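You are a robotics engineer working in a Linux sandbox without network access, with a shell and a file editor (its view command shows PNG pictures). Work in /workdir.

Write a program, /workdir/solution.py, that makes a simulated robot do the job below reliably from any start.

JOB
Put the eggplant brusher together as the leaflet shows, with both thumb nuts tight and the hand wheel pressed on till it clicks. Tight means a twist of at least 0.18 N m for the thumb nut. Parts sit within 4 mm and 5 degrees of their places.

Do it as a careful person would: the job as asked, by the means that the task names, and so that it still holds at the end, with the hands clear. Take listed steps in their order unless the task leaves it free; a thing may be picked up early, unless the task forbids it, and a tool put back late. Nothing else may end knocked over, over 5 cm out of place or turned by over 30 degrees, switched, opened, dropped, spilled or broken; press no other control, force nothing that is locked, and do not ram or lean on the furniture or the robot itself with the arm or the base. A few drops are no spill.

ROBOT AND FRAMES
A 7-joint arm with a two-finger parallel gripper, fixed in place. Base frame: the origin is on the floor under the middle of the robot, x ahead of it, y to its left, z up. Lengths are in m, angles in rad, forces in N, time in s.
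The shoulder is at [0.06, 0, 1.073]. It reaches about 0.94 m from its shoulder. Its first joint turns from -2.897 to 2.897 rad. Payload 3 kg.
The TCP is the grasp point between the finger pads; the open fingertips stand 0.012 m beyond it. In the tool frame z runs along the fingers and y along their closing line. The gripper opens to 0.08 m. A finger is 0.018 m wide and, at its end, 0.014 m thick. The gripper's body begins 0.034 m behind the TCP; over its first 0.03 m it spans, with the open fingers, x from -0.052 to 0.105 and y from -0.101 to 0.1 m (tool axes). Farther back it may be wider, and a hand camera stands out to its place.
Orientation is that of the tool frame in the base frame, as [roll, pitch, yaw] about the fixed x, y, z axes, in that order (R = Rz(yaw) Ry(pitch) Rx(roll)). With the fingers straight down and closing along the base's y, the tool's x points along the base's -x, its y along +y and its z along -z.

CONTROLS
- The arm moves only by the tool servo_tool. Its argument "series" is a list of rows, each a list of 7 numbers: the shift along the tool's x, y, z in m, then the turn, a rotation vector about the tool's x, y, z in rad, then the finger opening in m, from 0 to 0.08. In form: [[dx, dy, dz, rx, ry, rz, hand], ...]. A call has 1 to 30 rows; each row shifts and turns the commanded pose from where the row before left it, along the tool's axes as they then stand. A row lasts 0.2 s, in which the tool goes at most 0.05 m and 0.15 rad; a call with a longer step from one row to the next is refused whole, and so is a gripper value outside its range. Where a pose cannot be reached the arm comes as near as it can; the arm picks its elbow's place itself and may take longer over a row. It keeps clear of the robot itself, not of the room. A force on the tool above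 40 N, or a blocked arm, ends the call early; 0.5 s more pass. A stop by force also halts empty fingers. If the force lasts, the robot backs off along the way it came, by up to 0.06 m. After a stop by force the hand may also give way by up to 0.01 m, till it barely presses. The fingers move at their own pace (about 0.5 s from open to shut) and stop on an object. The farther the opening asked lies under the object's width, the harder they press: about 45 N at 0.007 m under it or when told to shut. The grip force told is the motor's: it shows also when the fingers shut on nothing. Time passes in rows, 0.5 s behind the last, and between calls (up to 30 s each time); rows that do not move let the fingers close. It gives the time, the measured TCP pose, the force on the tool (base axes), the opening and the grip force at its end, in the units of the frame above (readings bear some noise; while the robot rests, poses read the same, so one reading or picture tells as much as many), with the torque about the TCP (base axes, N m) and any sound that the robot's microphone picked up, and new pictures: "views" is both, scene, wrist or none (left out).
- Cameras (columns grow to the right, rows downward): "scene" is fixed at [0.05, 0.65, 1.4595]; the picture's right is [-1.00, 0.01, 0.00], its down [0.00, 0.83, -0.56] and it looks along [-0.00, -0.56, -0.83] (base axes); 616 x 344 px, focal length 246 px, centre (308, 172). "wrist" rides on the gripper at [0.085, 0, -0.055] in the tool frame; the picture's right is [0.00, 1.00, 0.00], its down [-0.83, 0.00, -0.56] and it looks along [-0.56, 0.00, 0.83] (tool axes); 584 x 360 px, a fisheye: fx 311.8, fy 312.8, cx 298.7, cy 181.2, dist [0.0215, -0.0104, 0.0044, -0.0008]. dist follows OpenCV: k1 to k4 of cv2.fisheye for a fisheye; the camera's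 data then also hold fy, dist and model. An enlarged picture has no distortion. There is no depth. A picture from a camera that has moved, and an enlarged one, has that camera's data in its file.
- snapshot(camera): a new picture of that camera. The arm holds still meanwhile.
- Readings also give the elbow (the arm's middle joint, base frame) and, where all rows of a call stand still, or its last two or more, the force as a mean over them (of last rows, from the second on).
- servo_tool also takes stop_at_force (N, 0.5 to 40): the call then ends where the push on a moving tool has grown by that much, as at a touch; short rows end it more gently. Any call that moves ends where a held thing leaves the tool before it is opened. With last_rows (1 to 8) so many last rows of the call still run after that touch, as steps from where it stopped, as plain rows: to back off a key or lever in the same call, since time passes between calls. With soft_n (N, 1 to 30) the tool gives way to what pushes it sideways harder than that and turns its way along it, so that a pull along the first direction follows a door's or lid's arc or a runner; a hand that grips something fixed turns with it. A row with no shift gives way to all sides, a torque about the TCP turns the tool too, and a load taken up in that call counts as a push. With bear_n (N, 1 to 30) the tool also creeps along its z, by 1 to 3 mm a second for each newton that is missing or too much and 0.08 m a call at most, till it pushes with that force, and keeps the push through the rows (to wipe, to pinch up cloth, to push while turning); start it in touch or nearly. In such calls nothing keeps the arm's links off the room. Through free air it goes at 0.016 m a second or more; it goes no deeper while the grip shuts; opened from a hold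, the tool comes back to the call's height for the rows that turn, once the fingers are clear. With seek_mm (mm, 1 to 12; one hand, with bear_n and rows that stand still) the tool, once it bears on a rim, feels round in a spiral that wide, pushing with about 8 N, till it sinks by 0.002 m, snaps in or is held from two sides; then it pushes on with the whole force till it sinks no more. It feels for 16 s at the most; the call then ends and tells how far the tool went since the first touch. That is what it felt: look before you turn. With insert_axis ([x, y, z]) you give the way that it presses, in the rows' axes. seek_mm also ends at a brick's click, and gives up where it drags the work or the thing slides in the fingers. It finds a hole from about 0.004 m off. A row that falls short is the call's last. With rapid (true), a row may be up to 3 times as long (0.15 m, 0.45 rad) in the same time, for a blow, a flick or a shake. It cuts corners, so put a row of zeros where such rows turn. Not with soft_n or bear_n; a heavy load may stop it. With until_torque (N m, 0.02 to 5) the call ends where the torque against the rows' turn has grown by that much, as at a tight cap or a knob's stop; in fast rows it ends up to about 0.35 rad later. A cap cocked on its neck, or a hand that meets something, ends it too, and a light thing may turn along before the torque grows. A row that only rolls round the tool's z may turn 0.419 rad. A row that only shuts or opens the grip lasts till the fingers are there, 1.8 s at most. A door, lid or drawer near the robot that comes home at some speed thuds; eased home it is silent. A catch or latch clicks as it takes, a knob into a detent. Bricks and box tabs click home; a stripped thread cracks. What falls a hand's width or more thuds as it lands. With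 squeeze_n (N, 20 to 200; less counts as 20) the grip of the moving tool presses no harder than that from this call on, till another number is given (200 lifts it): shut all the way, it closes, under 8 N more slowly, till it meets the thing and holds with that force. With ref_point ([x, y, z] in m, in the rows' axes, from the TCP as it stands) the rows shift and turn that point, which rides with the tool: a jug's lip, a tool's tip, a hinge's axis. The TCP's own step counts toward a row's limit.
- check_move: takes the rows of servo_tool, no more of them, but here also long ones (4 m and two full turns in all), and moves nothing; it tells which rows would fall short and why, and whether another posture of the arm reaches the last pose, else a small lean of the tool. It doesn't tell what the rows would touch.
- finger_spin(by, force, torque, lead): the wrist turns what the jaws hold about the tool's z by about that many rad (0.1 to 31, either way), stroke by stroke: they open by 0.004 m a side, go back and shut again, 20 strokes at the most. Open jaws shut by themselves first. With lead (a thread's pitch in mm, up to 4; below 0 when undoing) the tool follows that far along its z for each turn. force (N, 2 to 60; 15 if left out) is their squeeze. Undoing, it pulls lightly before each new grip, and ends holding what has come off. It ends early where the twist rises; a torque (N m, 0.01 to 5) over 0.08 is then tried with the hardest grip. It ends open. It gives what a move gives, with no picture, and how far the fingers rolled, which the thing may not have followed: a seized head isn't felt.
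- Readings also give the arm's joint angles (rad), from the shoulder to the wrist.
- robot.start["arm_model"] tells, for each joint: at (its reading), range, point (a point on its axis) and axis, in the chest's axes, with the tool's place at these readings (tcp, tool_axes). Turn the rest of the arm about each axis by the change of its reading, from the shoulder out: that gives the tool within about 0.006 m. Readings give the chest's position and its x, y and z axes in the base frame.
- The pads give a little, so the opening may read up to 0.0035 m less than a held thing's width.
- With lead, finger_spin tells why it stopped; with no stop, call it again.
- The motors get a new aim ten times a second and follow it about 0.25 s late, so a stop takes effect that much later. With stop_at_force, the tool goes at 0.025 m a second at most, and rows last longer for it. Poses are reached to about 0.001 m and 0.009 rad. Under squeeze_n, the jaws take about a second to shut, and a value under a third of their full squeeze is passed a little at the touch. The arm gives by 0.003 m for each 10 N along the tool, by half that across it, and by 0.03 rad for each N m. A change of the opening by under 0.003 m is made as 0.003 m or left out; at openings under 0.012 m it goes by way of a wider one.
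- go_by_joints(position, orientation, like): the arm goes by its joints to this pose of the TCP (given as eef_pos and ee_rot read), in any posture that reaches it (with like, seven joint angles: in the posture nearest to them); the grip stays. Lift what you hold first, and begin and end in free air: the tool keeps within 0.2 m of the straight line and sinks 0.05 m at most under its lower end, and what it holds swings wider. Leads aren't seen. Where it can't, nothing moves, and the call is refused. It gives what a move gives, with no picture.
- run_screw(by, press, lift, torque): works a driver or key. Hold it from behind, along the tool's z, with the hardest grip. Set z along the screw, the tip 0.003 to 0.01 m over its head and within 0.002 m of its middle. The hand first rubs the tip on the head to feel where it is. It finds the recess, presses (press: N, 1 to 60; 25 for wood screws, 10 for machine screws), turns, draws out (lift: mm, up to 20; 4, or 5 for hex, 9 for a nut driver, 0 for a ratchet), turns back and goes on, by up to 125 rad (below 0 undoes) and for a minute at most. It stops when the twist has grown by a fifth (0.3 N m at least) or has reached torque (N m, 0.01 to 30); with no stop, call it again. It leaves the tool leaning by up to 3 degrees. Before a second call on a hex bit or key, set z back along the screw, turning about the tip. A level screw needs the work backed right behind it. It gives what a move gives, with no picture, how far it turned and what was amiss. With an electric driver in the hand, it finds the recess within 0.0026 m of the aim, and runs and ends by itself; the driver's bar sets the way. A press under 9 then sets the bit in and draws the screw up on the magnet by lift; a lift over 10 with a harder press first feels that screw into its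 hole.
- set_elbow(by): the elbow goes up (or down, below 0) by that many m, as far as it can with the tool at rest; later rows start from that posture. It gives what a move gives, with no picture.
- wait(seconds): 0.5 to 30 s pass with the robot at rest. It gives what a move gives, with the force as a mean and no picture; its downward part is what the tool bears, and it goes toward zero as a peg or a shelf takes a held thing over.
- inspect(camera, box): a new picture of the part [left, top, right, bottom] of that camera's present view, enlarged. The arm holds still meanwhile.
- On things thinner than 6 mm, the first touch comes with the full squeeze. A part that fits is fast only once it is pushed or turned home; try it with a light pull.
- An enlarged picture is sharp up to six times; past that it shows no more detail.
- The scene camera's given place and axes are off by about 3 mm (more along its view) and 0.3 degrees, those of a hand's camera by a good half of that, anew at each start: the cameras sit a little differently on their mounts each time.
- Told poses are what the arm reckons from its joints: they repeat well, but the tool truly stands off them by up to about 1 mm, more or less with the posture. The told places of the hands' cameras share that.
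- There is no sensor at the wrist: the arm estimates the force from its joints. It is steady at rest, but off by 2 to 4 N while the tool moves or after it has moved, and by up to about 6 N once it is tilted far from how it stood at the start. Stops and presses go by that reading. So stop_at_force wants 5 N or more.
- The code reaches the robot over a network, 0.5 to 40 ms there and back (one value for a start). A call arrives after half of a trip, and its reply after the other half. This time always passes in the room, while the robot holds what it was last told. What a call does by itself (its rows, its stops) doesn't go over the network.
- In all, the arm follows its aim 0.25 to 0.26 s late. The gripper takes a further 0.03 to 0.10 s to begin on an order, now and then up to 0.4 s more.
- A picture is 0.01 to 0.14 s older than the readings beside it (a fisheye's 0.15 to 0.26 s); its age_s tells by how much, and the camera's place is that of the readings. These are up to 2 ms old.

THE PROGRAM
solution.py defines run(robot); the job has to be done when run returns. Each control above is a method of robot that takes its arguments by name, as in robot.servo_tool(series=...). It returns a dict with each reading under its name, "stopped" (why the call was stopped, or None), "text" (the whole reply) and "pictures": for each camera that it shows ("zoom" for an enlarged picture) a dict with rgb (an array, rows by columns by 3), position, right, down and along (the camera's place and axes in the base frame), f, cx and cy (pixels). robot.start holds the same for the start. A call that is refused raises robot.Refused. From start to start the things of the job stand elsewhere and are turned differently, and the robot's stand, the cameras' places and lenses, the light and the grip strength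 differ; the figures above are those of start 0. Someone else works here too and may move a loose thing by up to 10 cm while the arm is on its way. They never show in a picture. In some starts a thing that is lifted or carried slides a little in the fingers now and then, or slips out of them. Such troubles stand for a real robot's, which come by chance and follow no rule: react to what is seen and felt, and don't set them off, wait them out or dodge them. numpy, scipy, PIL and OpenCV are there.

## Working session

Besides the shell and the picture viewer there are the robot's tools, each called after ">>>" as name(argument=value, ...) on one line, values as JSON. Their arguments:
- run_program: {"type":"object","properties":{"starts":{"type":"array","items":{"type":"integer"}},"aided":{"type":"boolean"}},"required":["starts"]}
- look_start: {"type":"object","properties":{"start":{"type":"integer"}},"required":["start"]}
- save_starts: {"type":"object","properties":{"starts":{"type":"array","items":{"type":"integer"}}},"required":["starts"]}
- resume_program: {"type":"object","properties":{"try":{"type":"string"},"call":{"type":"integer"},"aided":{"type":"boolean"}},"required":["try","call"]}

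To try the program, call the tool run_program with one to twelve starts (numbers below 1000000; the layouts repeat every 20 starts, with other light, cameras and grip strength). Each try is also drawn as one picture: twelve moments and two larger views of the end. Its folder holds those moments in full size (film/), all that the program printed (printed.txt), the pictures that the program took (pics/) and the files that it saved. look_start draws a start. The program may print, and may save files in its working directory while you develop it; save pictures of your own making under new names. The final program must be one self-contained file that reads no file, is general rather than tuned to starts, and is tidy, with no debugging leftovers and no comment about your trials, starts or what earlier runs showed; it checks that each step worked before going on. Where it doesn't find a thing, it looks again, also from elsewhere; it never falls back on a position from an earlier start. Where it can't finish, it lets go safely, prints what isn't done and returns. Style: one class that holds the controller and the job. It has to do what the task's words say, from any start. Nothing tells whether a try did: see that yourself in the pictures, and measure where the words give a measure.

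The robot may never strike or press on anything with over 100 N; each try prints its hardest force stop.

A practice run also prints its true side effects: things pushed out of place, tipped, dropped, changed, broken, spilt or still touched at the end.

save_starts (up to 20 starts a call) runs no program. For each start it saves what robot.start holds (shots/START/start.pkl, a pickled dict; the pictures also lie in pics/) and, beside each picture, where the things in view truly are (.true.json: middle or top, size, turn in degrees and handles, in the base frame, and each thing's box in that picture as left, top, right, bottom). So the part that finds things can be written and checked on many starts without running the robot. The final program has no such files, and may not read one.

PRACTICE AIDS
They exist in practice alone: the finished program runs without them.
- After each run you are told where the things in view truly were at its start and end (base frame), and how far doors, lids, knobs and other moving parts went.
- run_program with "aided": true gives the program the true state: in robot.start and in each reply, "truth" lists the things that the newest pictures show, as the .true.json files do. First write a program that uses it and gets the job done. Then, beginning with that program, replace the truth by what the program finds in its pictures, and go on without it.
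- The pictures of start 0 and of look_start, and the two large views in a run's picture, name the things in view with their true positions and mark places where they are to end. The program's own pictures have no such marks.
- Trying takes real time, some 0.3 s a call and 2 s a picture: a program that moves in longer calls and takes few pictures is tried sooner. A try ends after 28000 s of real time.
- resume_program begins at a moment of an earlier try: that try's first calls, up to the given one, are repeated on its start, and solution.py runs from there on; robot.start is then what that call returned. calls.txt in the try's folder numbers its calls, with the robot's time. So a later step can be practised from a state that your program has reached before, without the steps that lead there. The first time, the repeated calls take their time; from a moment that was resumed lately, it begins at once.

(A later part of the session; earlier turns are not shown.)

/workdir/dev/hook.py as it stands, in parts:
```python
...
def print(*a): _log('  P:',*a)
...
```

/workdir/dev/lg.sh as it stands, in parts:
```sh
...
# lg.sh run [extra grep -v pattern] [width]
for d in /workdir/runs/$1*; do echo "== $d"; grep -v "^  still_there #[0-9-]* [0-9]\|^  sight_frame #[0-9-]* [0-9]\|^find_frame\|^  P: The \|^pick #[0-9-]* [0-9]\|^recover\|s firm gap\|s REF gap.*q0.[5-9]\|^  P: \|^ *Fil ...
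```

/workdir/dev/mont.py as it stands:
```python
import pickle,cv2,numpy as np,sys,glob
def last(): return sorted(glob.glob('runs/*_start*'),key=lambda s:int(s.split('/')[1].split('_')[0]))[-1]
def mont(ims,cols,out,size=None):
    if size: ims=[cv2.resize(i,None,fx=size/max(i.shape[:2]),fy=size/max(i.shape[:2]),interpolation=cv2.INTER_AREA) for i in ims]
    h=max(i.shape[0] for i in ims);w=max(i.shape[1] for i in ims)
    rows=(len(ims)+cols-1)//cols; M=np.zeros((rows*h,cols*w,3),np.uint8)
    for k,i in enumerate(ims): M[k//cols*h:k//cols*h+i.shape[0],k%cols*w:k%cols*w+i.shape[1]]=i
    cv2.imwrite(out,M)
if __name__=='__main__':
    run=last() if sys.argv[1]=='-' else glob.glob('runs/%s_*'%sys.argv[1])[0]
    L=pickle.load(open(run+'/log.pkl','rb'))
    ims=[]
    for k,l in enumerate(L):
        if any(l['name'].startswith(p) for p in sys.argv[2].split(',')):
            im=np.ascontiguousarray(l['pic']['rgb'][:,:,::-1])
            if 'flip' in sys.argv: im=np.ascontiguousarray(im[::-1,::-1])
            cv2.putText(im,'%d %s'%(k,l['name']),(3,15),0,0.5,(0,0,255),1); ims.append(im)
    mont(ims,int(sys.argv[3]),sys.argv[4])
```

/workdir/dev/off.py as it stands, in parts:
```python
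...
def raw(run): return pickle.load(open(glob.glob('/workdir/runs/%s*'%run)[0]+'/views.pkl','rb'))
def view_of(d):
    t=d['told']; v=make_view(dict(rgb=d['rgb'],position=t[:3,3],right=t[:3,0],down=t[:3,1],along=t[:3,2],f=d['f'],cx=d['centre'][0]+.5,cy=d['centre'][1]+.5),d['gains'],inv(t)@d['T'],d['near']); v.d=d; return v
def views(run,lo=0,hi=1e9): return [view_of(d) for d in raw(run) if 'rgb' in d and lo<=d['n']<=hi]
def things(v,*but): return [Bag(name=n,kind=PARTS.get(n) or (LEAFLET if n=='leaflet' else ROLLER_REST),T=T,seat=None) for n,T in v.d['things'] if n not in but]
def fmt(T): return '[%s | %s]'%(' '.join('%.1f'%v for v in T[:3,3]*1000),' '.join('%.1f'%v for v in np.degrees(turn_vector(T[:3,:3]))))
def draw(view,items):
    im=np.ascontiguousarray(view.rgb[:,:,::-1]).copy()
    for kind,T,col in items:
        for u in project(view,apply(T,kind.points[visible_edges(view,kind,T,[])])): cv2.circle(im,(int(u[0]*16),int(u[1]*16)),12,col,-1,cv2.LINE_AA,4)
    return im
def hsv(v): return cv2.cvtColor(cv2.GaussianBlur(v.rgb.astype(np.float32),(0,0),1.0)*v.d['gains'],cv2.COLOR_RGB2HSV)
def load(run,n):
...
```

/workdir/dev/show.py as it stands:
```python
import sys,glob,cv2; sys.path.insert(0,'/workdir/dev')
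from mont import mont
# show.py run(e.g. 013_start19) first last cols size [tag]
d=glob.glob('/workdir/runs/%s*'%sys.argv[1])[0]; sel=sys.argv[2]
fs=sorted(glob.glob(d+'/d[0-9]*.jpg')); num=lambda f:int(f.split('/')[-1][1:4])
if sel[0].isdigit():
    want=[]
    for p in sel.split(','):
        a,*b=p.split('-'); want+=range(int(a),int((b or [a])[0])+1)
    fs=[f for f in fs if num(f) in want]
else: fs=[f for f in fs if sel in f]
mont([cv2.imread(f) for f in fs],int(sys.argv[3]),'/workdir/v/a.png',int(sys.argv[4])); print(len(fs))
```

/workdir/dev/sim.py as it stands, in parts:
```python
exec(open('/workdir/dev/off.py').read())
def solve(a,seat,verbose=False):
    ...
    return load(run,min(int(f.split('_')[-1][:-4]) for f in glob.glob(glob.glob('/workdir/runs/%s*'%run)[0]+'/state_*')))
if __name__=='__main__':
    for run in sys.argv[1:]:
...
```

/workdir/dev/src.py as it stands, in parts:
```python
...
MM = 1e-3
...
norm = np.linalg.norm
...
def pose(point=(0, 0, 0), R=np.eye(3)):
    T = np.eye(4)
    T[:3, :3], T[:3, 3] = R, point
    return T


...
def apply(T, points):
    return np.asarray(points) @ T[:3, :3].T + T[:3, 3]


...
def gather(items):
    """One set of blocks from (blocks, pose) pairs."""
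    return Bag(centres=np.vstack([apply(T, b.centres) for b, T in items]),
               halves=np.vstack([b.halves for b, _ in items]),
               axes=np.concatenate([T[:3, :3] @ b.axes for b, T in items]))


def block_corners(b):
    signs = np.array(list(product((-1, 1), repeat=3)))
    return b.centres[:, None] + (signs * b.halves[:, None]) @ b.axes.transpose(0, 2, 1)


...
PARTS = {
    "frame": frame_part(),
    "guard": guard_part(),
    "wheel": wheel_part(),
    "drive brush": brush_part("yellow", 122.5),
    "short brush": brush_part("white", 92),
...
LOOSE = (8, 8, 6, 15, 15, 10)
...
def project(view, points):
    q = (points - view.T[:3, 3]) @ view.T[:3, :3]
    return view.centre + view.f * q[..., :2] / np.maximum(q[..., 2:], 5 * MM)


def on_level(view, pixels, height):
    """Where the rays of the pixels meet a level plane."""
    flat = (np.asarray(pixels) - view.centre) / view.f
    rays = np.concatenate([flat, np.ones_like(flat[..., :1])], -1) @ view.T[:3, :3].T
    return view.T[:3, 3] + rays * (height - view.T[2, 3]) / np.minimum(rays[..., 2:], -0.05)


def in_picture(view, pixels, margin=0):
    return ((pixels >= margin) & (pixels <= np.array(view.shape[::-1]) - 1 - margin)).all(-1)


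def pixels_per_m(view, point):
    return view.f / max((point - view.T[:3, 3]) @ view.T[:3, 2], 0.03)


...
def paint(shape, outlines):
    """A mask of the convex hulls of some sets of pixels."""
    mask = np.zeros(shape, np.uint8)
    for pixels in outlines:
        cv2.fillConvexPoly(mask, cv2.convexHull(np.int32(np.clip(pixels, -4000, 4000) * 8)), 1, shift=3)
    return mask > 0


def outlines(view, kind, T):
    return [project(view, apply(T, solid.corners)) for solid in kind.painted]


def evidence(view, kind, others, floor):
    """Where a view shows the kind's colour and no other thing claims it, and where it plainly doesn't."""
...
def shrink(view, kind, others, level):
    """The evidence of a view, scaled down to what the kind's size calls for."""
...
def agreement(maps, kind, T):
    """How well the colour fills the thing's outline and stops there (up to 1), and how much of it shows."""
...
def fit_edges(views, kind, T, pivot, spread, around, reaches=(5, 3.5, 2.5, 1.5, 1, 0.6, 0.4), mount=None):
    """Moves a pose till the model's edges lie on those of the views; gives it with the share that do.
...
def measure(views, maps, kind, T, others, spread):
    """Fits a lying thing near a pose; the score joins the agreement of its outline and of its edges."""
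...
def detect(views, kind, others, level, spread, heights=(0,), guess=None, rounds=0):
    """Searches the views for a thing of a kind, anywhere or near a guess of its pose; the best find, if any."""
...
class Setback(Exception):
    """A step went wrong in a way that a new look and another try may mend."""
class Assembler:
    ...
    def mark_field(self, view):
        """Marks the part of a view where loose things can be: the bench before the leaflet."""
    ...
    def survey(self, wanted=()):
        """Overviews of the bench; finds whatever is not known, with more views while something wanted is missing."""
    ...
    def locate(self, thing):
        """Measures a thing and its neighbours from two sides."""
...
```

View /workdir/v/a.png

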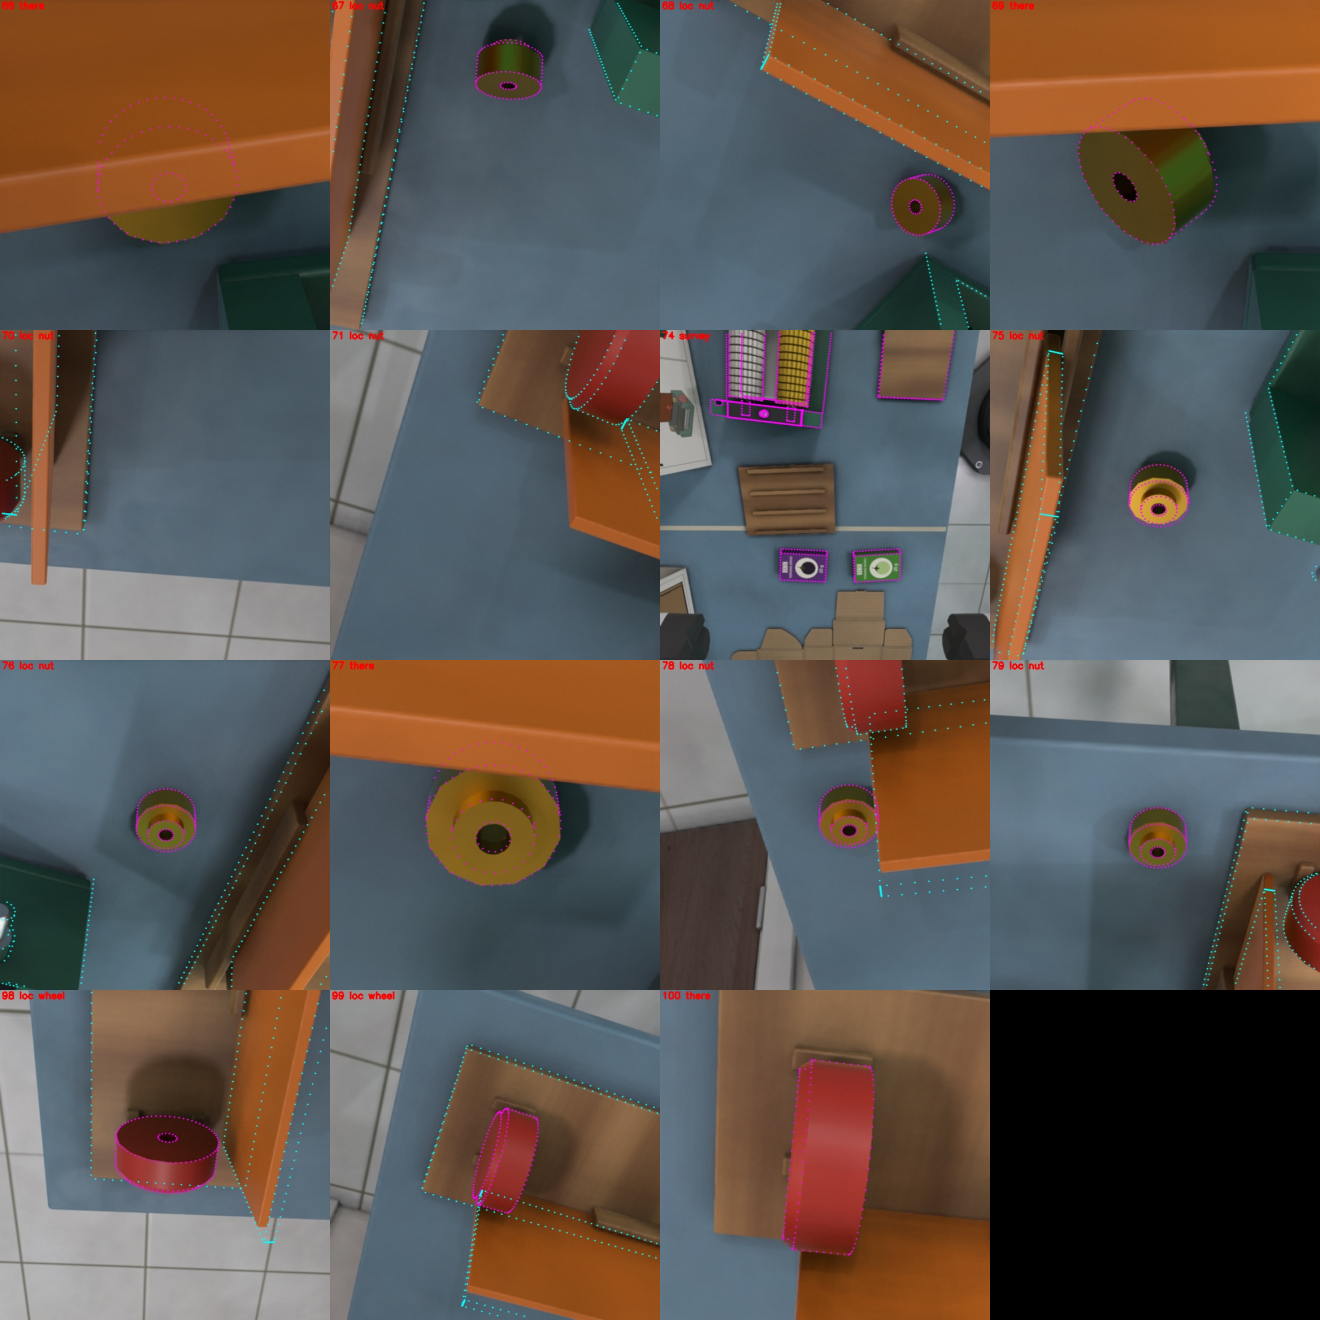

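```bash
cd /workdir && grep -n "SETBACK" -A1 runs/032_start265/log.txt | grep -v "P:\|^--" | cut -c1-150; grep -n "^survey\|^locate.*\(keeper\|nut\)" runs/032_start265/log.txt | sed 's/ [0-9.]*s / /; s/  */ /g' | cut -c1-150; ls runs/032_start265/d*.jpg | sed -n '45,80p' | xargs -n1 basename | tr '\n' ' '
```

```text
75:locate #233-240 SETBACK the keeper is not where it was
80:locate #250-257 SETBACK the keeper is not where it was
85:locate #267-274 SETBACK the keeper is not where it was
105:locate #324-331 SETBACK the nut is not where it was
130:locate #384-391 SETBACK the nut is not where it was
3:survey #22-32 fra:1 gua:1 boa:8 whe:1 dri:1 sho:1 pan:2 kee:1 kee:1 nut:0 nut:4 pac:1 pac:1 d3
48:locate #150-157 keeper tilt 0.0 z -0.1 err [0.1 0.2 0.2] d35
61:locate #189-196 keeper tilt 90.0 z 8.9 err [-0.4 -0.1 0.2] d45
67:locate #206-213 keeper tilt 90.0 z 9.0 err [ 0. -0.6 0.2] d48
75:locate #233-240 SETBACK the keeper is not where it was
79:survey #240-250 fra:0 gua:1 boa:8 whe:1 kee:229 nut:1 nut:5 pac:1 pac:130 d56
80:locate #250-257 SETBACK the keeper is not where it was
84:survey #257-267 fra:0 gua:1 boa:8 whe:1 kee:492 nut:1 nut:4 pac:2 pac:130 d61
85:locate #267-274 SETBACK the keeper is not where it was
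89:survey #274-284 fra:0 gua:1 boa:8 whe:1 kee:2 nut:1 nut:4 pac:1 pac:1 d66
90:locate #284-291 keeper tilt 90.0 z 45.0 err [ 0.4 -0. 0.3] d68
105:locate #324-331 SETBACK the nut is not where it was
109:survey #331-341 fra:1 gua:1 boa:8 whe:1 nut:1 nut:4 pac:1 pac:130 d81
112:locate #341-348 nut tilt 0.0 z -0.0 err [ 0. -0.1 0.2] d83
130:locate #384-391 SETBACK the nut is not where it was
134:survey #391-401 fra:1 gua:1 boa:8 whe:1 nut:1 pac:1 pac:130 d96
135:locate #401-408 nut tilt 0.0 z -0.0 err [ 0.6 -0.1 0.2] d98
d045_loc_keeper.jpg d046_there.jpg d047_loc_keeper.jpg d048_loc_keeper.jpg d049_there.jpg d050_hold_keeper.jpg d051_hold_keeper.jpg d052_loc_keeper.jpg d053_loc_keeper.jpg d054_survey.jpg d055_survey.jpg d056_survey.jpg d057_loc_keeper.jpg d058_loc_keeper.jpg d059_survey.jpg d060_survey.jpg d061_survey.jpg d062_loc_keeper.jpg d063_loc_keeper.jpg d064_survey.jpg d065_survey.jpg d066_survey.jpg d067_loc_keeper.jpg d068_loc_keeper.jpg d069_there.jpg d070_hold_keeper.jpg d071_frame.jpg d072_hold_keeper.jpg d073_hold_keeper.jpg d074_frame.jpg d075_confirm_keeper.jpg d076_confirm_keeper.jpg d077_loc_nut.jpg d078_loc_nut.jpg d079_survey.jpg d080_survey.jpg 
```

```bash
cd /workdir && python3 dev/show.py 032_start265 51-53,57-58,62-63,67-68,77-78,82-83,92-93 5 280
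```

```text
15
```

View /workdir/v/a.png

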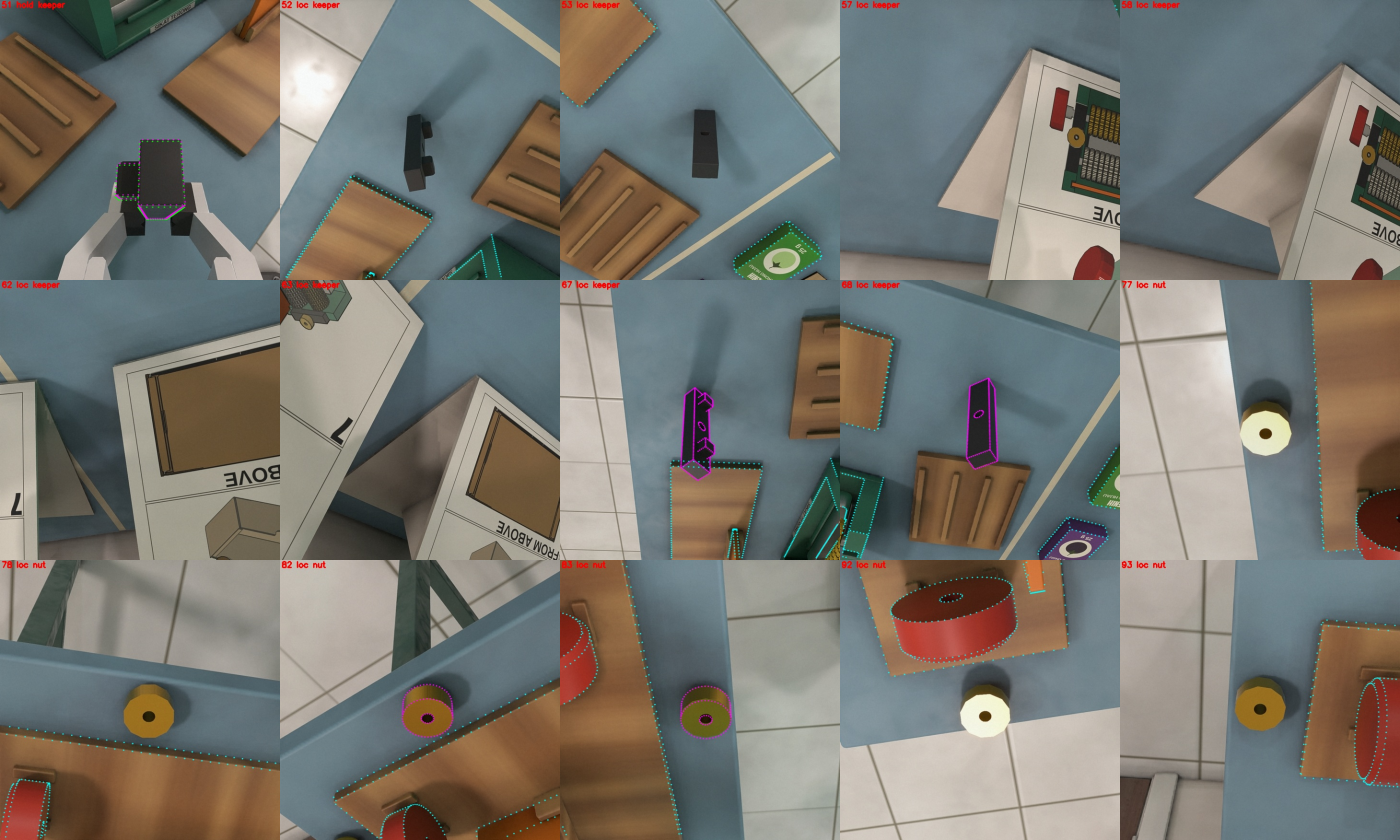

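```bash
cd /workdir && cat > /tmp/t2.py <<'E'
exec(open('/workdir/dev/off.py').read())
def replay(run,lo,hi,name,show=None):
    vs=views(run,lo+1,hi); d=vs[0].d; kind=PARTS[name]
    c=on_level(vs[0],vs[0].centre,d['bench']+.01)
    ts=things(vs[0]); t=min((x for x in ts if x.name==name),key=lambda x:norm(x.T[:3,3]-c)); others=[x for x in ts if x is not t]
    low=apply(t.T,kind.corners)[:,2].min()-d['bench']; hs=np.arange(max(low-.02,0),max(low,0)+.02,.002)
    maps=[shrink(v,kind,others,d['bench']) for v in vs]
    f=measure(vs,maps,kind,t.T,others,LOOSE)
    print(run,lo,'guess',fmt(t.T),'-> score %.2f filled %.2f q %.2f seen %.2f'%(f.score,f.filled,f.quality,f.seen),fmt(f.T),[np.round(agreement([m],kind,f.T),2) for m in maps])
    g=detect(vs,kind,others,d['bench']+hs[0],LOOSE,hs-hs[0],t.T)
    print('   detect',g and (round(g.score,2),fmt(g.T)))
    out=[]
    for v in vs:
        own,lack=evidence(v,kind,others,d['bench']+.01); out+=[draw(v,[(kind,f.T,(255,0,255))]),np.uint8(np.dstack([own*255,v.masks['glare']*255,lack*120]))]
    return out
if __name__=='__main__':
    ims=replay('032_start265',233,240,'keeper')+replay('032_start265',324,331,'nut')+replay('032_start265',384,391,'nut')+replay('032_start264',312,319,'nut')
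    mont(ims,4,'/workdir/v/a.png',300)
E
python3 /tmp/t2.py
```

```text
032_start265 233 guess [378.7 358.9 784.7 | 90.3 -0.1 -0.1] -> score 0.50 filled 0.30 q 0.71 seen 2.00 [378.7 359.2 783.3 | 90.1 -0.3 -0.2] [array([-0.1,  1. ], dtype=float32), array([0.69, 1.  ], dtype=float32)]
   detect None
032_start265 324 guess [566.7 84.0 739.3 | -2.7 0.3 8.0] -> score 0.44 filled 0.08 q 0.70 seen 2.00 [566.4 85.0 739.4 | -0.1 -1.7 8.0] [array([-0.63,  1.  ], dtype=float32), array([0.79, 1.  ], dtype=float32)]
   detect None
032_start265 384 guess [700.0 58.4 745.6 | 19.3 36.0 -60.3] -> score 0.03 filled -0.16 q 0.21 seen 2.00 [698.6 54.1 745.2 | 9.6 33.7 -58.5] [array([-1.,  1.], dtype=float32), array([0.68, 1.  ], dtype=float32)]
   detect None
032_start264 312 guess [693.9 243.0 740.4 | 0.0 0.0 -8.0] -> score -0.45 filled -1.00 q 0.00 seen 2.00 [693.9 243.0 740.4 | 0.0 0.0 -8.0] [array([-1.,  1.], dtype=float32), array([-1.,  1.], dtype=float32)]
   detect None
```

View /workdir/v/a.png

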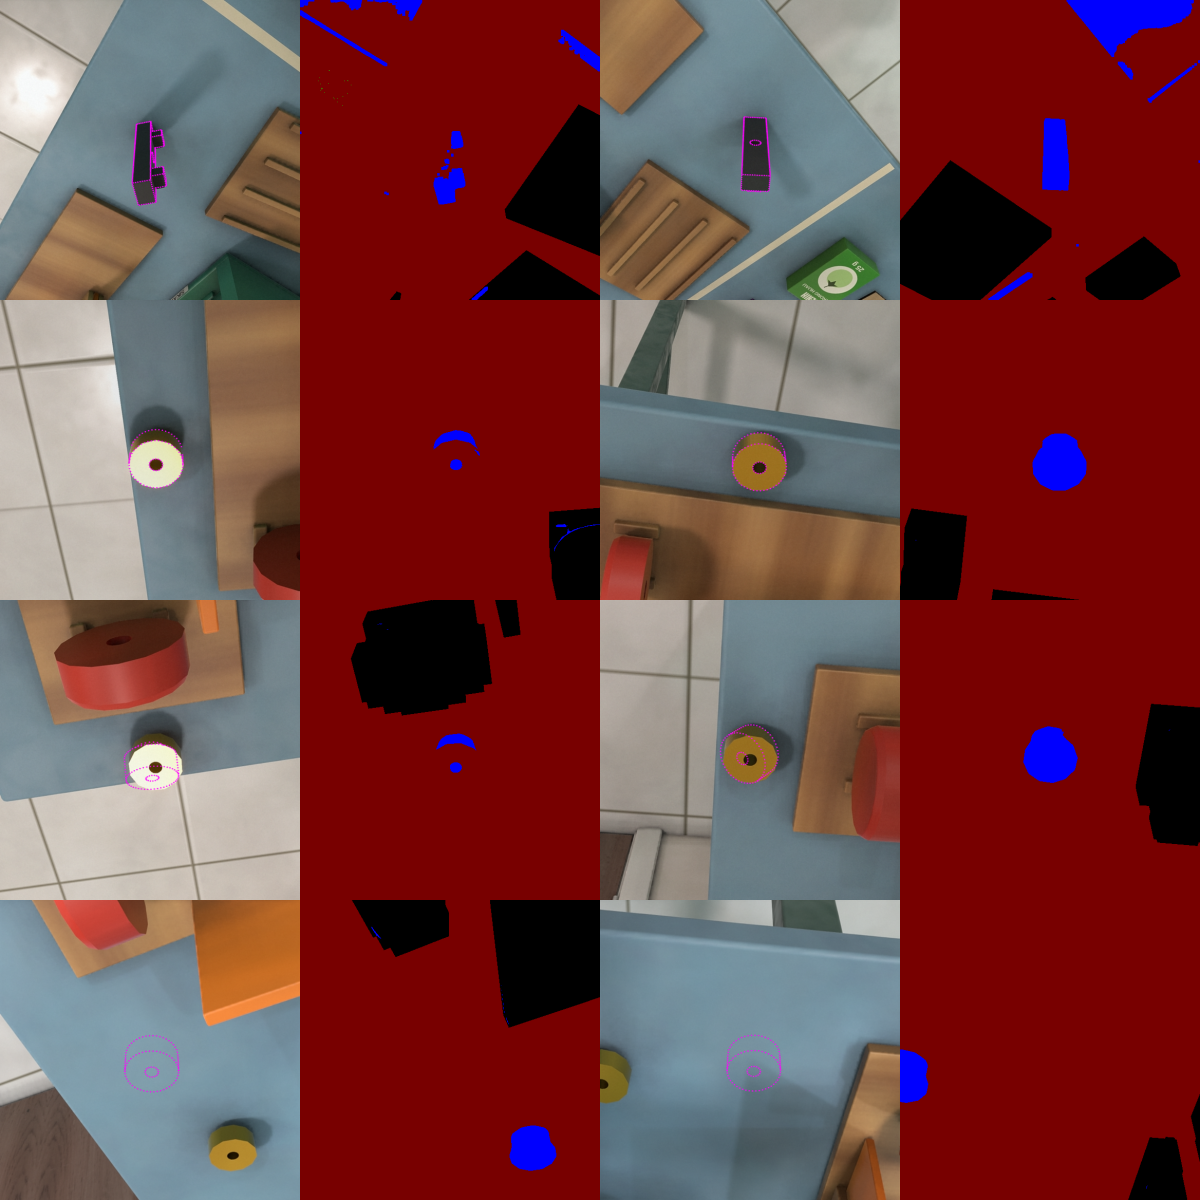

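```bash
cd /workdir && cat > dev/cs.py <<'E'
# colour samples of parts over the saved views
exec(open('/workdir/dev/off.py').read())
rows=[]
for run in sys.argv[2:]:
    for d in raw(run):
        if 'rgb' not in d or d['held']: continue
        v=view_of(d); ts=things(v); H=None
        for t in ts:
            if t.name not in('keeper','nut','wheel','guard','pan'): continue
            c=apply(t.T,t.kind.middle)
            if not in_picture(v,project(v,c),10) or pixels_per_m(v,c)<900: continue
            others=[x for x in ts if x is not t]
            T,q=fit_edges([v],t.kind,t.T,pose(c),(1.5,1.5,1,1,1,1),[(x.kind.blocks,x.T) for x in others],(2,1,.6))
            if q<.3: continue
            m=cv2.erode(np.uint8(paint(v.shape,outlines(v,t.kind,T))),np.ones((7,7),np.uint8))>0
            corners=block_corners(gather([(v.near,np.eye(4))]+[(x.kind.blocks,x.T) for x in others]))
            ahead=((corners-v.T[:3,3])@v.T[:3,2]).min(1)>5*MM
            m&=~paint(v.shape,project(v,corners[ahead&(corners[...,2].max(1)>apply(T,t.kind.corners)[:,2].min()+.005)]))
            if m.sum()<200: continue
            if H is None: H=hsv(v)
            i=np.random.default_rng(0).choice(m.sum(),200)
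            rows.append((run,d['n'],t.name,q,np.float16(H[m][i]),v.rgb[m][i],v.rgb.reshape(-1,3).max(0)))
pickle.dump(rows,open(sys.argv[1],'wb'))
E
(python3 dev/cs.py /tmp/cs1.pkl 032_start261 032_start263 032_start264 032_start265 032_start268 032_start272 029_start241 029_start243 029_start244 029_start245 & python3 dev/cs.py /tmp/cs2.pkl 031_start247 031_start248 031_start249 031_start250 031_start251 031_start252 025_start221 025_start222 025_start223 025_start224 025_start225 025_start226; wait)
cat > /tmp/t3.py <<'E'
import pickle,numpy as np
rows=pickle.load(open('/tmp/cs1.pkl','rb'))+pickle.load(open('/tmp/cs2.pkl','rb'))
def masks(H,rgb):
    h,s,v=np.float32(H).T
    yellow=(h>37)&(h<85)&((s>.42)|(s>.2)&(v>.85))
    return dict(keeper=(v < 0.7) & (s < 0.12) | (v < 0.42) & (s < 0.17) | (v < 0.25) & (s < 0.25) | (v < 0.15) & (s < 0.45),nut=yellow|(h<120)&(s>.72),wheel=((h < 12) | (h > 340)) & (s > 0.3) | (h < 20) & (s > 0.55),guard=(h > 20) & (h < 37) & (s > 0.6) | (h > 15) & (h < 22) & (s > 0.45),pan=(s<.17)&(v>.25)),rgb[:,:2].min(1)>250
if __name__=='__main__':
  for name in('keeper','nut','wheel','guard','pan'):
    R=[r for r in rows if r[2]==name]; out=[]
    for r in R:
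        m,g=masks(r[4],r[5]); miss=~(m[name]|g); out.append((miss.mean(),r,miss))
    out.sort(key=lambda o:-o[0]); print(name,len(R),'miss>0.3:',sum(o[0]>.3 for o in out))
    for f,r,miss in out[:9]:
        if f>.25: print('  ',r[0][-3:],r[1],'q%.2f miss %.2f'%(r[3],f),'hsv',np.round(np.percentile(np.float32(r[4][miss]),[20,80],axis=0).T,2).tolist(),np.median(r[5][miss],0),r[6])
E
python3 /tmp/t3.py | sed 's/0000*[0-9]*//g; s/9999*[0-9]*/9/g'
```

```text
keeper 972 miss>0.3: 19
   250 44 q0.45 miss 0.79 hsv [[170.88, 173.35], [0.23, 0.25], [0.47, 0.5]] [ 91. 118. 103.] [255 255 255]
   248 110 q0.61 miss 0.55 hsv [[184.65, 188.0], [0.19, 0.2], [0.29, 0.3]] [62. 73. 68.] [255 255 255]
   268 115 q0.58 miss 0.42 hsv [[186.88, 191.52], [0.17, 0.19], [0.3, 0.32]] [49. 59. 58.] [255 255 255]
   222 207 q0.56 miss 0.40 hsv [[165.95, 169.75], [0.3, 0.41], [0.2, 0.24]] [33. 51. 44.] [231 226 222]
   222 225 q0.58 miss 0.40 hsv [[166.45, 170.8], [0.28, 0.4], [0.21, 0.25]] [33. 51. 45.] [238 232 231]
   222 243 q0.57 miss 0.38 hsv [[166.62, 169.88], [0.3, 0.41], [0.19, 0.23]] [30. 46. 40.] [208 210 206]
   222 189 q0.55 miss 0.38 hsv [[166.98, 170.38], [0.3, 0.41], [0.19, 0.23]] [31. 48. 42.] [222 217 213]
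   224 73 q0.65 miss 0.36 hsv [[24.66, 26.04], [0.64, 0.8], [0.4, 0.71]] [192. 110.  40.] [255 255 255]
   222 171 q0.57 miss 0.36 hsv [[166.4, 169.62], [0.3, 0.41], [0.2, 0.25]] [33. 51. 44.] [224 224 218]
nut 770 miss>0.3: 19
   272 41 q0.37 miss 0.92 hsv [[44.38, 64.12], [0.05, 0.09], [0.77, 0.95]] [238. 240. 212.] [242 245 221]
   272 504 q0.50 miss 0.92 hsv [[20.05, 30.07], [0.06, 0.07], [1.03, 1.17]] [243. 246. 226.] [250 250 237]
   265 328 q0.59 miss 0.80 hsv [[82.0, 118.58], [0.05, 0.13], [0.92, 0.93]] [230. 232. 195.] [240 236 235]
   245 682 q0.83 miss 0.60 hsv [[72.12, 84.56], [0.12, 0.19], [0.83, 0.9]] [246. 252. 194.] [255 255 253]
   226 294 q0.65 miss 0.55 hsv [[89.35, 94.99], [0.66, 0.7], [0.43, 0.51]] [ 76. 125.  35.] [196 192 173]
   249 153 q0.95 miss 0.49 hsv [[35.09, 46.07], [0.16, 0.28], [0.66, 0.94]] [243. 236. 196.] [255 255 255]
   251 110 q0.86 miss 0.49 hsv [[63.66, 66.79], [0.36, 0.39], [0.77, 0.79]] [254.  245.5 136.5] [255 255 255]
   243 425 q0.65 miss 0.46 hsv [[56.54, 64.3], [0.25, 0.38], [0.83, 0.85]] [228. 222. 135.] [232 230 173]
   252 150 q0.75 miss 0.46 hsv [[63.94, 90.94], [0.15, 0.25], [0.76, 1.07]] [244. 244. 183.] [251 249 248]
wheel 311 miss>0.3: 3
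   264 486 q0.88 miss 0.46 hsv [[19.99, 39.53], [0.3, 0.44], [0.06, 0.1]] [19.  15.5 11. ] [255 255 255]
   244 489 q0.78 miss 0.33 hsv [[14.08, 36.19], [0.15, 0.31], [0.07, 0.11]] [29. 22. 18.] [255 255 255]
   244 543 q0.86 miss 0.31 hsv [[12.91, 16.26], [0.42, 0.47], [0.13, 0.16]] [41. 26. 19.] [255 255 255]
   261 378 q0.73 miss 0.30 hsv [[14.95, 155.85], [0.14, 0.26], [0.09, 0.12]] [25. 20. 16.] [250 236 224]
   244 399 q0.81 miss 0.29 hsv [[23.68, 272.25], [0.08, 0.23], [0.09, 0.13]] [28. 26. 23.] [255 255 255]
   244 426 q0.73 miss 0.29 hsv [[13.74, 154.03], [0.13, 0.28], [0.09, 0.14]] [31. 28. 21.] [255 255 255]
   244 526 q0.89 miss 0.29 hsv [[12.76, 30.33], [0.19, 0.35], [0.08, 0.12]] [28. 22. 17.] [255 255 255]
   264 442 q0.70 miss 0.29 hsv [[175.32, 197.72], [0.11, 0.23], [0.11, 0.13]] [27.5 32.  31. ] [255 255 255]
   245 688 q0.65 miss 0.29 hsv [[12.74, 37.05], [0.18, 0.38], [0.13, 0.16]] [41. 32. 26.] [255 249 237]
guard 413 miss>0.3: 26
   264 509 q0.67 miss 0.94 hsv [[12.28, 14.4], [0.3, 0.4], [0.47, 0.53]] [139.  99.  85.] [255 255 255]
   264 512 q0.54 miss 0.79 hsv [[23.14, 27.19], [0.32, 0.55], [0.49, 0.82]] [191.  136.5  99. ] [255 255 255]
   264 582 q0.73 miss 0.72 hsv [[22.59, 25.06], [0.37, 0.57], [0.44, 0.66]] [170. 114.  76.] [255 255 255]
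   245 669 q0.68 miss 0.70 hsv [[17.6, 23.92], [0.12, 0.34], [0.44, 0.51]] [136.5 111.   91.5] [255 255 255]
   264 585 q0.73 miss 0.68 hsv [[22.98, 49.19], [0.25, 0.52], [0.29, 0.62]] [143.5 104.   76. ] [254 252 248]
   224 497 q0.64 miss 0.67 hsv [[22.51, 25.16], [0.38, 0.56], [0.89, 0.89]] [255. 186. 129.] [255 255 255]
   251 446 q0.73 miss 0.60 hsv [[23.06, 44.34], [0.2, 0.56], [0.25, 0.55]] [144.  97.  65.] [255 255 255]
   222 592 q0.75 miss 0.59 hsv [[23.16, 43.11], [0.15, 0.54], [0.4, 0.86]] [158. 114.  78.] [255 255 255]
   265 526 q0.77 miss 0.59 hsv [[23.48, 55.48], [0.14, 0.56], [0.27, 0.62]] [123.5  86.5  59. ] [255 253 249]
pan 646 miss>0.3: 215
   263 200 q0.42 miss 1.00 hsv [[44.84, 50.49], [0.2, 0.25], [0.21, 0.25]] [75. 69. 52.] [255 255 255]
   263 505 q0.48 miss 1.00 hsv [[41.96, 44.86], [0.26, 0.29], [0.19, 0.21]] [65. 59. 41.] [255 255 255]
   261 386 q0.45 miss 0.99 hsv [[48.2, 57.03], [0.28, 0.36], [0.22, 0.28]] [66. 54. 34.] [255 255 241]
   250 494 q0.70 miss 0.99 hsv [[44.18, 57.2], [0.22, 0.29], [0.32, 0.4]] [94. 89. 63.] [255 255 255]
   243 621 q0.93 miss 0.99 hsv [[56.06, 86.65], [0.13, 0.29], [0.2, 0.22]] [56. 55. 40.] [218 204 184]
   249 417 q0.40 miss 0.99 hsv [[41.94, 45.64], [0.36, 0.43], [0.2, 0.23]] [56. 50. 33.] [241 229 228]
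   243 456 q0.91 miss 0.98 hsv [[71.94, 84.31], [0.2, 0.23], [0.22, 0.24]] [59. 61. 44.] [204 192 173]
   243 272 q0.95 miss 0.96 hsv [[48.38, 69.8], [0.19, 0.24], [0.24, 0.28]] [74. 70. 51.] [251 248 243]
   249 390 q0.74 miss 0.94 hsv [[55.59, 69.97], [0.25, 0.29], [0.16, 0.17]] [41. 42. 30.] [242 242 241]
```

```bash
cd /workdir && cat > /tmp/t4.py <<'E'
exec(open('/workdir/dev/off.py').read())
v=views('032_start265',234,240)[0]; t=[t for t in things(v) if t.name=='keeper'][1]; H=hsv(v)
for t in things(v):
  if t.name=='keeper':
    m=cv2.erode(np.uint8(paint(v.shape,outlines(v,t.kind,t.T))),np.ones((5,5),np.uint8))>0
    m&=~v.masks['dark']
    if m.any(): print(np.round(np.percentile(H[m],[10,50,90],axis=0).T,2))
m=v.masks['bench']; print(np.round(np.percentile(H[m],[0.5,2,10,50,90],axis=0).T,2))
vs=views('032_start272',25,53); print(len(vs))
mont([draw(v,[(PARTS['nut'],pose((.693,.235,.74)),(255,0,255))]) for v in vs],5,'/workdir/v/a.png',280)
E
python3 /tmp/t4.py; sed -n 1,14p runs/032_start272/log.txt | cut -c1-200
```

```text
[[1.9373e+02 1.9756e+02 2.0167e+02]
 [2.5000e-01 3.0000e-01 3.2000e-01]
 [1.5000e-01 1.6000e-01 2.2000e-01]]
[[195.8  200.26 203.98 205.6  207.06]
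 [  0.22   0.25   0.29   0.31   0.33]
 [  0.24   0.28   0.46   0.58   0.63]]
9
find_frame #0-6 0.8s 
calibrate #6-25 2.3s bench 0.7404 mount [-0.6 -0.5 4.2 | 0.0 0.2 0.1] err [ 0.2 -2.   0.4]
survey #25-53 SETBACK not found: nut
  P: not found: nut
recover #53-53 0.0s 
find_frame #53-56 0.3s 
calibrate #56-75 2.6s bench 0.7404 mount [-1.2 -1.1 4.1 | -0.0 0.2 0.2] err [ 0.5 -1.9  0.4]
survey #75-103 SETBACK not found: nut
  P: not found: nut
recover #103-103 0.0s 
find_frame #103-106 0.5s 
   #123 servo_tool STOP stopped in row 11: the force on the tool passed its limit at 40 N (the readings are from after the stop); the commanded pose is now the measured one
calibrate #106-125 2.7s bench 0.7405 mount [-0.5 -1.0 4.0 | -0.1 0.2 0.1] err [-0.1 -1.5  0.5]
survey #125-135 2.0s fra:3 gua:3 boa:8 whe:2 dri:3 sho:3 pan:2 kee:3 kee:5 nut:2 nut:2 pac:132 pac:3 d21
```

View /workdir/v/a.png

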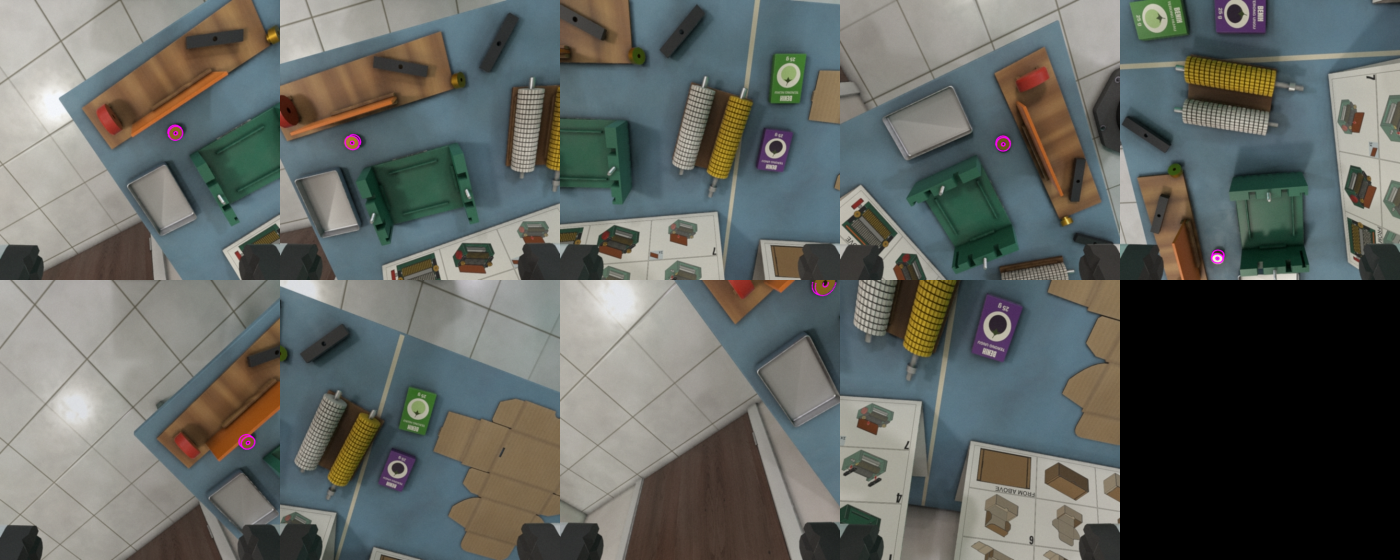

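```bash
cd /workdir && sed -n '18,26p;118,127p' runs/032_start272/calls.txt | cut -c1-260; cat > /tmp/t4.py <<'E'
exec(open('/workdir/dev/off.py').read())
vs=views('032_start272',26,53); d=vs[-1].d; ts=things(vs[-1]); print([(t.name,np.round(t.T[:3,3],3).tolist()) for t in ts if t.name=='nut'])
kind=PARTS['nut']
for sub in (vs[:3],vs[:5],vs):
    f=detect(sub,kind,ts,d['bench'],LOOSE,np.arange(0,.021,.004)); print(len(sub),f and (f.score,f.filled,f.quality,f.seen,fmt(f.T)))
T=[t for t in things(views('032_start272',136,140)[0]) if t.name=='nut']; print([fmt(t.T) for t in T])
for t in T:
  for sub in (vs[:3],vs):
    others=[x for x in ts if x.name!='nut']; maps=[shrink(v,kind,others,d['bench']) for v in sub]
    f=measure(sub,maps,kind,t.T,others,LOOSE); print(np.round([f.score,f.filled,f.quality,f.seen],2),fmt(f.T),[np.round(agreement([m],kind,f.T),2).tolist() for m in maps])
E
python3 /tmp/t4.py | sed 's/0000*[0-9]*//g; s/9999*[0-9]*/9/g'
```

```text
18 29.1 s inspect
19 32.1 s servo_tool
20 36.9 s go_by_joints
21 37.8 s servo_tool
22 39.8 s servo_tool
23 43.3 s servo_tool
24 44.2 s servo_tool
25 45.5 s servo_tool
26 46.6 s servo_tool
118 202.8 s inspect
119 206.1 s servo_tool
120 210.6 s go_by_joints
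121 211.4 s servo_tool
122 213.3 s servo_tool
123 216.0 s servo_tool
124 216.9 s servo_tool
125 218.2 s servo_tool
126 219.3 s servo_tool
127 225.6 s go_by_joints
[('nut', [0.694, 0.235, 0.742])]
3 None
5 None
9 None
['[694.2 234.1 741.0 | 5.6 -4.1 -3.8]', '[504.1 338.9 747.5 | -62.4 33.2 140.3]']
[0.91 0.8  0.91 2.  ] [694.5 235.0 742.7 | 6.7 -8.2 -4.0] [[0.81, 1.0], [0.8, 1.0], [0.0, 0.0]]
[0.66 0.48 0.74 5.24] [691.0 234.2 739.7 | 1.9 5.4 -3.5] [[0.759, 1.0], [0.6, 1.0], [0.0, 0.0], [0.819, 1.0], [-0.66, 1.0], [0.72, 0.639], [0.0, 0.0], [0.709, 0.61], [0.0, 0.0]]
[0.68 0.52 0.85 2.91] [503.7 339.3 747.8 | -60.6 33.8 140.2] [[0.379, 0.92], [0.56, 1.0], [0.62, 0.99]]
[0.56 0.34 0.77 5.27] [503.6 339.2 747.2 | -59.7 34.4 140.1] [[0.36, 0.93], [0.56, 1.0], [0.629, 0.99], [0.439, 1.0], [-0.37, 0.99], [0.0, 0.0], [0.31, 0.36], [0.0, 0.0], [0.0, 0.0]]
```

```bash
cd /workdir && cat > dev/tl.py <<'E'
# replay of the recorded close looks and first surveys against the truth
exec(open('/workdir/dev/off.py').read())
import re
NAME={'frame':'brusher frame','guard':'splash guard','wheel':'hand wheel','pan':'dirt pan','keeper':'bearing keeper','nut':'thumb nut','board':'fittings board','packet':'seed packet'}
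def err(d,name,T):
    c=apply(T,PARTS[name].middle); return min([norm(c-x['centre']) for x in d['truth'].get(NAME.get(name,name),[])]+[.999])*1000
def blank(d):
    a=Assembler(Bag(start=pickle.load(open('/workdir/shots/0/start.pkl','rb')))); a.bench=d['bench']; a.outline=d['outline']; a.set_opening=lambda o:None; return a
def setup(v):
    a=blank(v.d)
    for t in things(v):
        if t.name=='leaflet': a.leaflet.T=t.T
        elif t.name=='roller rest': a.fixtures.append(t)
        else: next(x for x in a.things if x.name==t.name and x.T is None).T=t.T
    a.centre=a.frame.T[:3,3]; return a
def relocate(run,R,lo,hi,name,dropped=False):
    vs=[view_of(d) for d in R if 'rgb' in d and lo<d['n']<=hi][:2]; a=setup(vs[0]); c=on_level(vs[0],vs[0].centre,a.bench+.02)
    t=min((x for x in a.things if x.name==name and x.T is not None),key=lambda x:norm((x.T[:3,3]-c)[:2])); t.dropped=dropped
    for v in vs: a.mark_field(v)
    a.look_at=lambda *x,**k:vs; a.update=lambda *x:False
    try: a.locate(t)
    except Setback: return None,vs,t
    return err(vs[-1].d,name,t.T),vs,t
if __name__=='__main__':
  for run in sys.argv[2:]:
    R=raw(run); log=open(glob.glob('/workdir/runs/%s*'%run)[0]+'/log.txt').read(); out=[]; n=0
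    if 'l' in sys.argv[1]:
      for lo,hi,sb,name in re.findall(r'^locate #(\d+)-(\d+) (SETBACK the|[\d.]+s) (keeper|nut|wheel|pan|guard|drive brush|short brush)',log,re.M):
        e,vs,t=relocate(run,R,int(lo),int(hi),name); n+=1
        if e is None or e>2.5 or 'SET' in sb: out.append('%s#%s%s:%s'%(name,lo,'*'*('SET' in sb),e and round(e,1)))
    if 's' in sys.argv[1]:
      for lo,hi in re.findall(r'^calibrate #\d+-(\d+).*\n(?:.*\n)*?survey #\d+-(\d+)',log,re.M):
        vs=[view_of(d) for d in R if 'rgb' in d and int(lo)<d['n']<=int(hi)][:3]; a=blank(vs[0].d); a.frame.T=dict(vs[0].d['things'])['frame']; a.centre=a.frame.T[:3,3]
        q=list(vs)
        def look(*x,**k):
            if not q: raise Setback('')
            return [q.pop(0)]
        a.look=look; t0=time.time()
        try: a.survey([t for t in a.things if t.name!='packet'])
        except Setback: pass
        d=dict(truth={}); [d['truth'].setdefault(k,[]).extend(x) for v in vs for k,x in v.d['truth'].items()]
        out.append('survey#%s %.0fs '%(lo,time.time()-t0)+' '.join('%s:%s'%(t.name[:3],'?' if t.T is None else '%.0f'%err(d,t.name,t.T)) for t in a.things if t.T is None or err(d,t.name,t.T)>(10 if t.name=='board' else 5)))
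    print(run,n,' | '.join(out),flush=True)
E
A="032_start261 032_start263 032_start264 032_start265 032_start268 032_start272 029_start241 029_start243 029_start244 029_start245"; B="031_start247 031_start248 031_start249 031_start250 031_start251 031_start252 025_start221 025_start222 025_start223 025_start224 025_start225 025_start226"; echo "$A" > /tmp/A; echo "$B" > /tmp/B
time (python3 dev/tl.py ls $A > /tmp/o1 2>&1 & python3 dev/tl.py ls $B > /tmp/o2 2>&1; wait); cat /tmp/o1 /tmp/o2 | cut -c1-400
```

```text
032_start261 11 survey#22 6s boa:17
032_start263 13 survey#22 8s 
032_start264 16 keeper#155:3.0 | nut#312*:None | guard#482*:None | guard#505*:None | guard#578*:None | survey#22 7s gua:?
032_start265 16 keeper#233*:None | keeper#250*:None | keeper#267*:None | nut#324*:None | nut#384*:None | survey#22 7s 
032_start268 15 nut#309*:None | nut#326:28.8 | wheel#463*:None | survey#25 7s 
032_start272 16 nut#447*:None | nut#481*:None | nut#526:2.7 | survey#25 6s kee:11 nut:? | survey#75 7s nut:? | survey#125 6s kee:? nut:6
029_start241 13 survey#22 7s whe:10
029_start243 17 survey#22 7s 
029_start244 15 guard#482*:None | guard#505*:None | guard#522*:None | guard#539*:None | survey#22 7s gua:?
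029_start245 23 nut#373*:1.4 | nut#434*:1.0 | guard#665*:None | guard#688*:0.6 | guard#733*:0.7 | survey#22 8s 
031_start247 15 survey#25 6s 
031_start248 12 survey#22 8s 
031_start249 10 survey#29 10s 
031_start250 13 survey#22 7s whe:8
031_start251 11 survey#22 7s 
031_start252 15 survey#25 7s kee:6
025_start221 7 survey#22 8s whe:5
025_start222 19 keeper#303:2.6 | keeper#348:5.5 | nut#435*:2.2 | survey#22 8s 
025_start223 39 survey#22 7s 
Traceback (most recent call last):
  File "/workdir/dev/tl.py", line 33, in <module>
    vs=[view_of(d) for d in R if 'rgb' in d and int(lo)<d['n']<=int(hi)][:3]; a=blank(vs[0].d); a.frame.T=dict(vs[0].d['things'])['frame']; a.centre=a.frame.T[:3,3]
                                                                                                          ~~~~~~~~~~~~~~~~~~~~~~~^^^^^^^^^
KeyError: 'frame'
real	3m54.457s
user	7m25.144s
sys	0m2.442s
```

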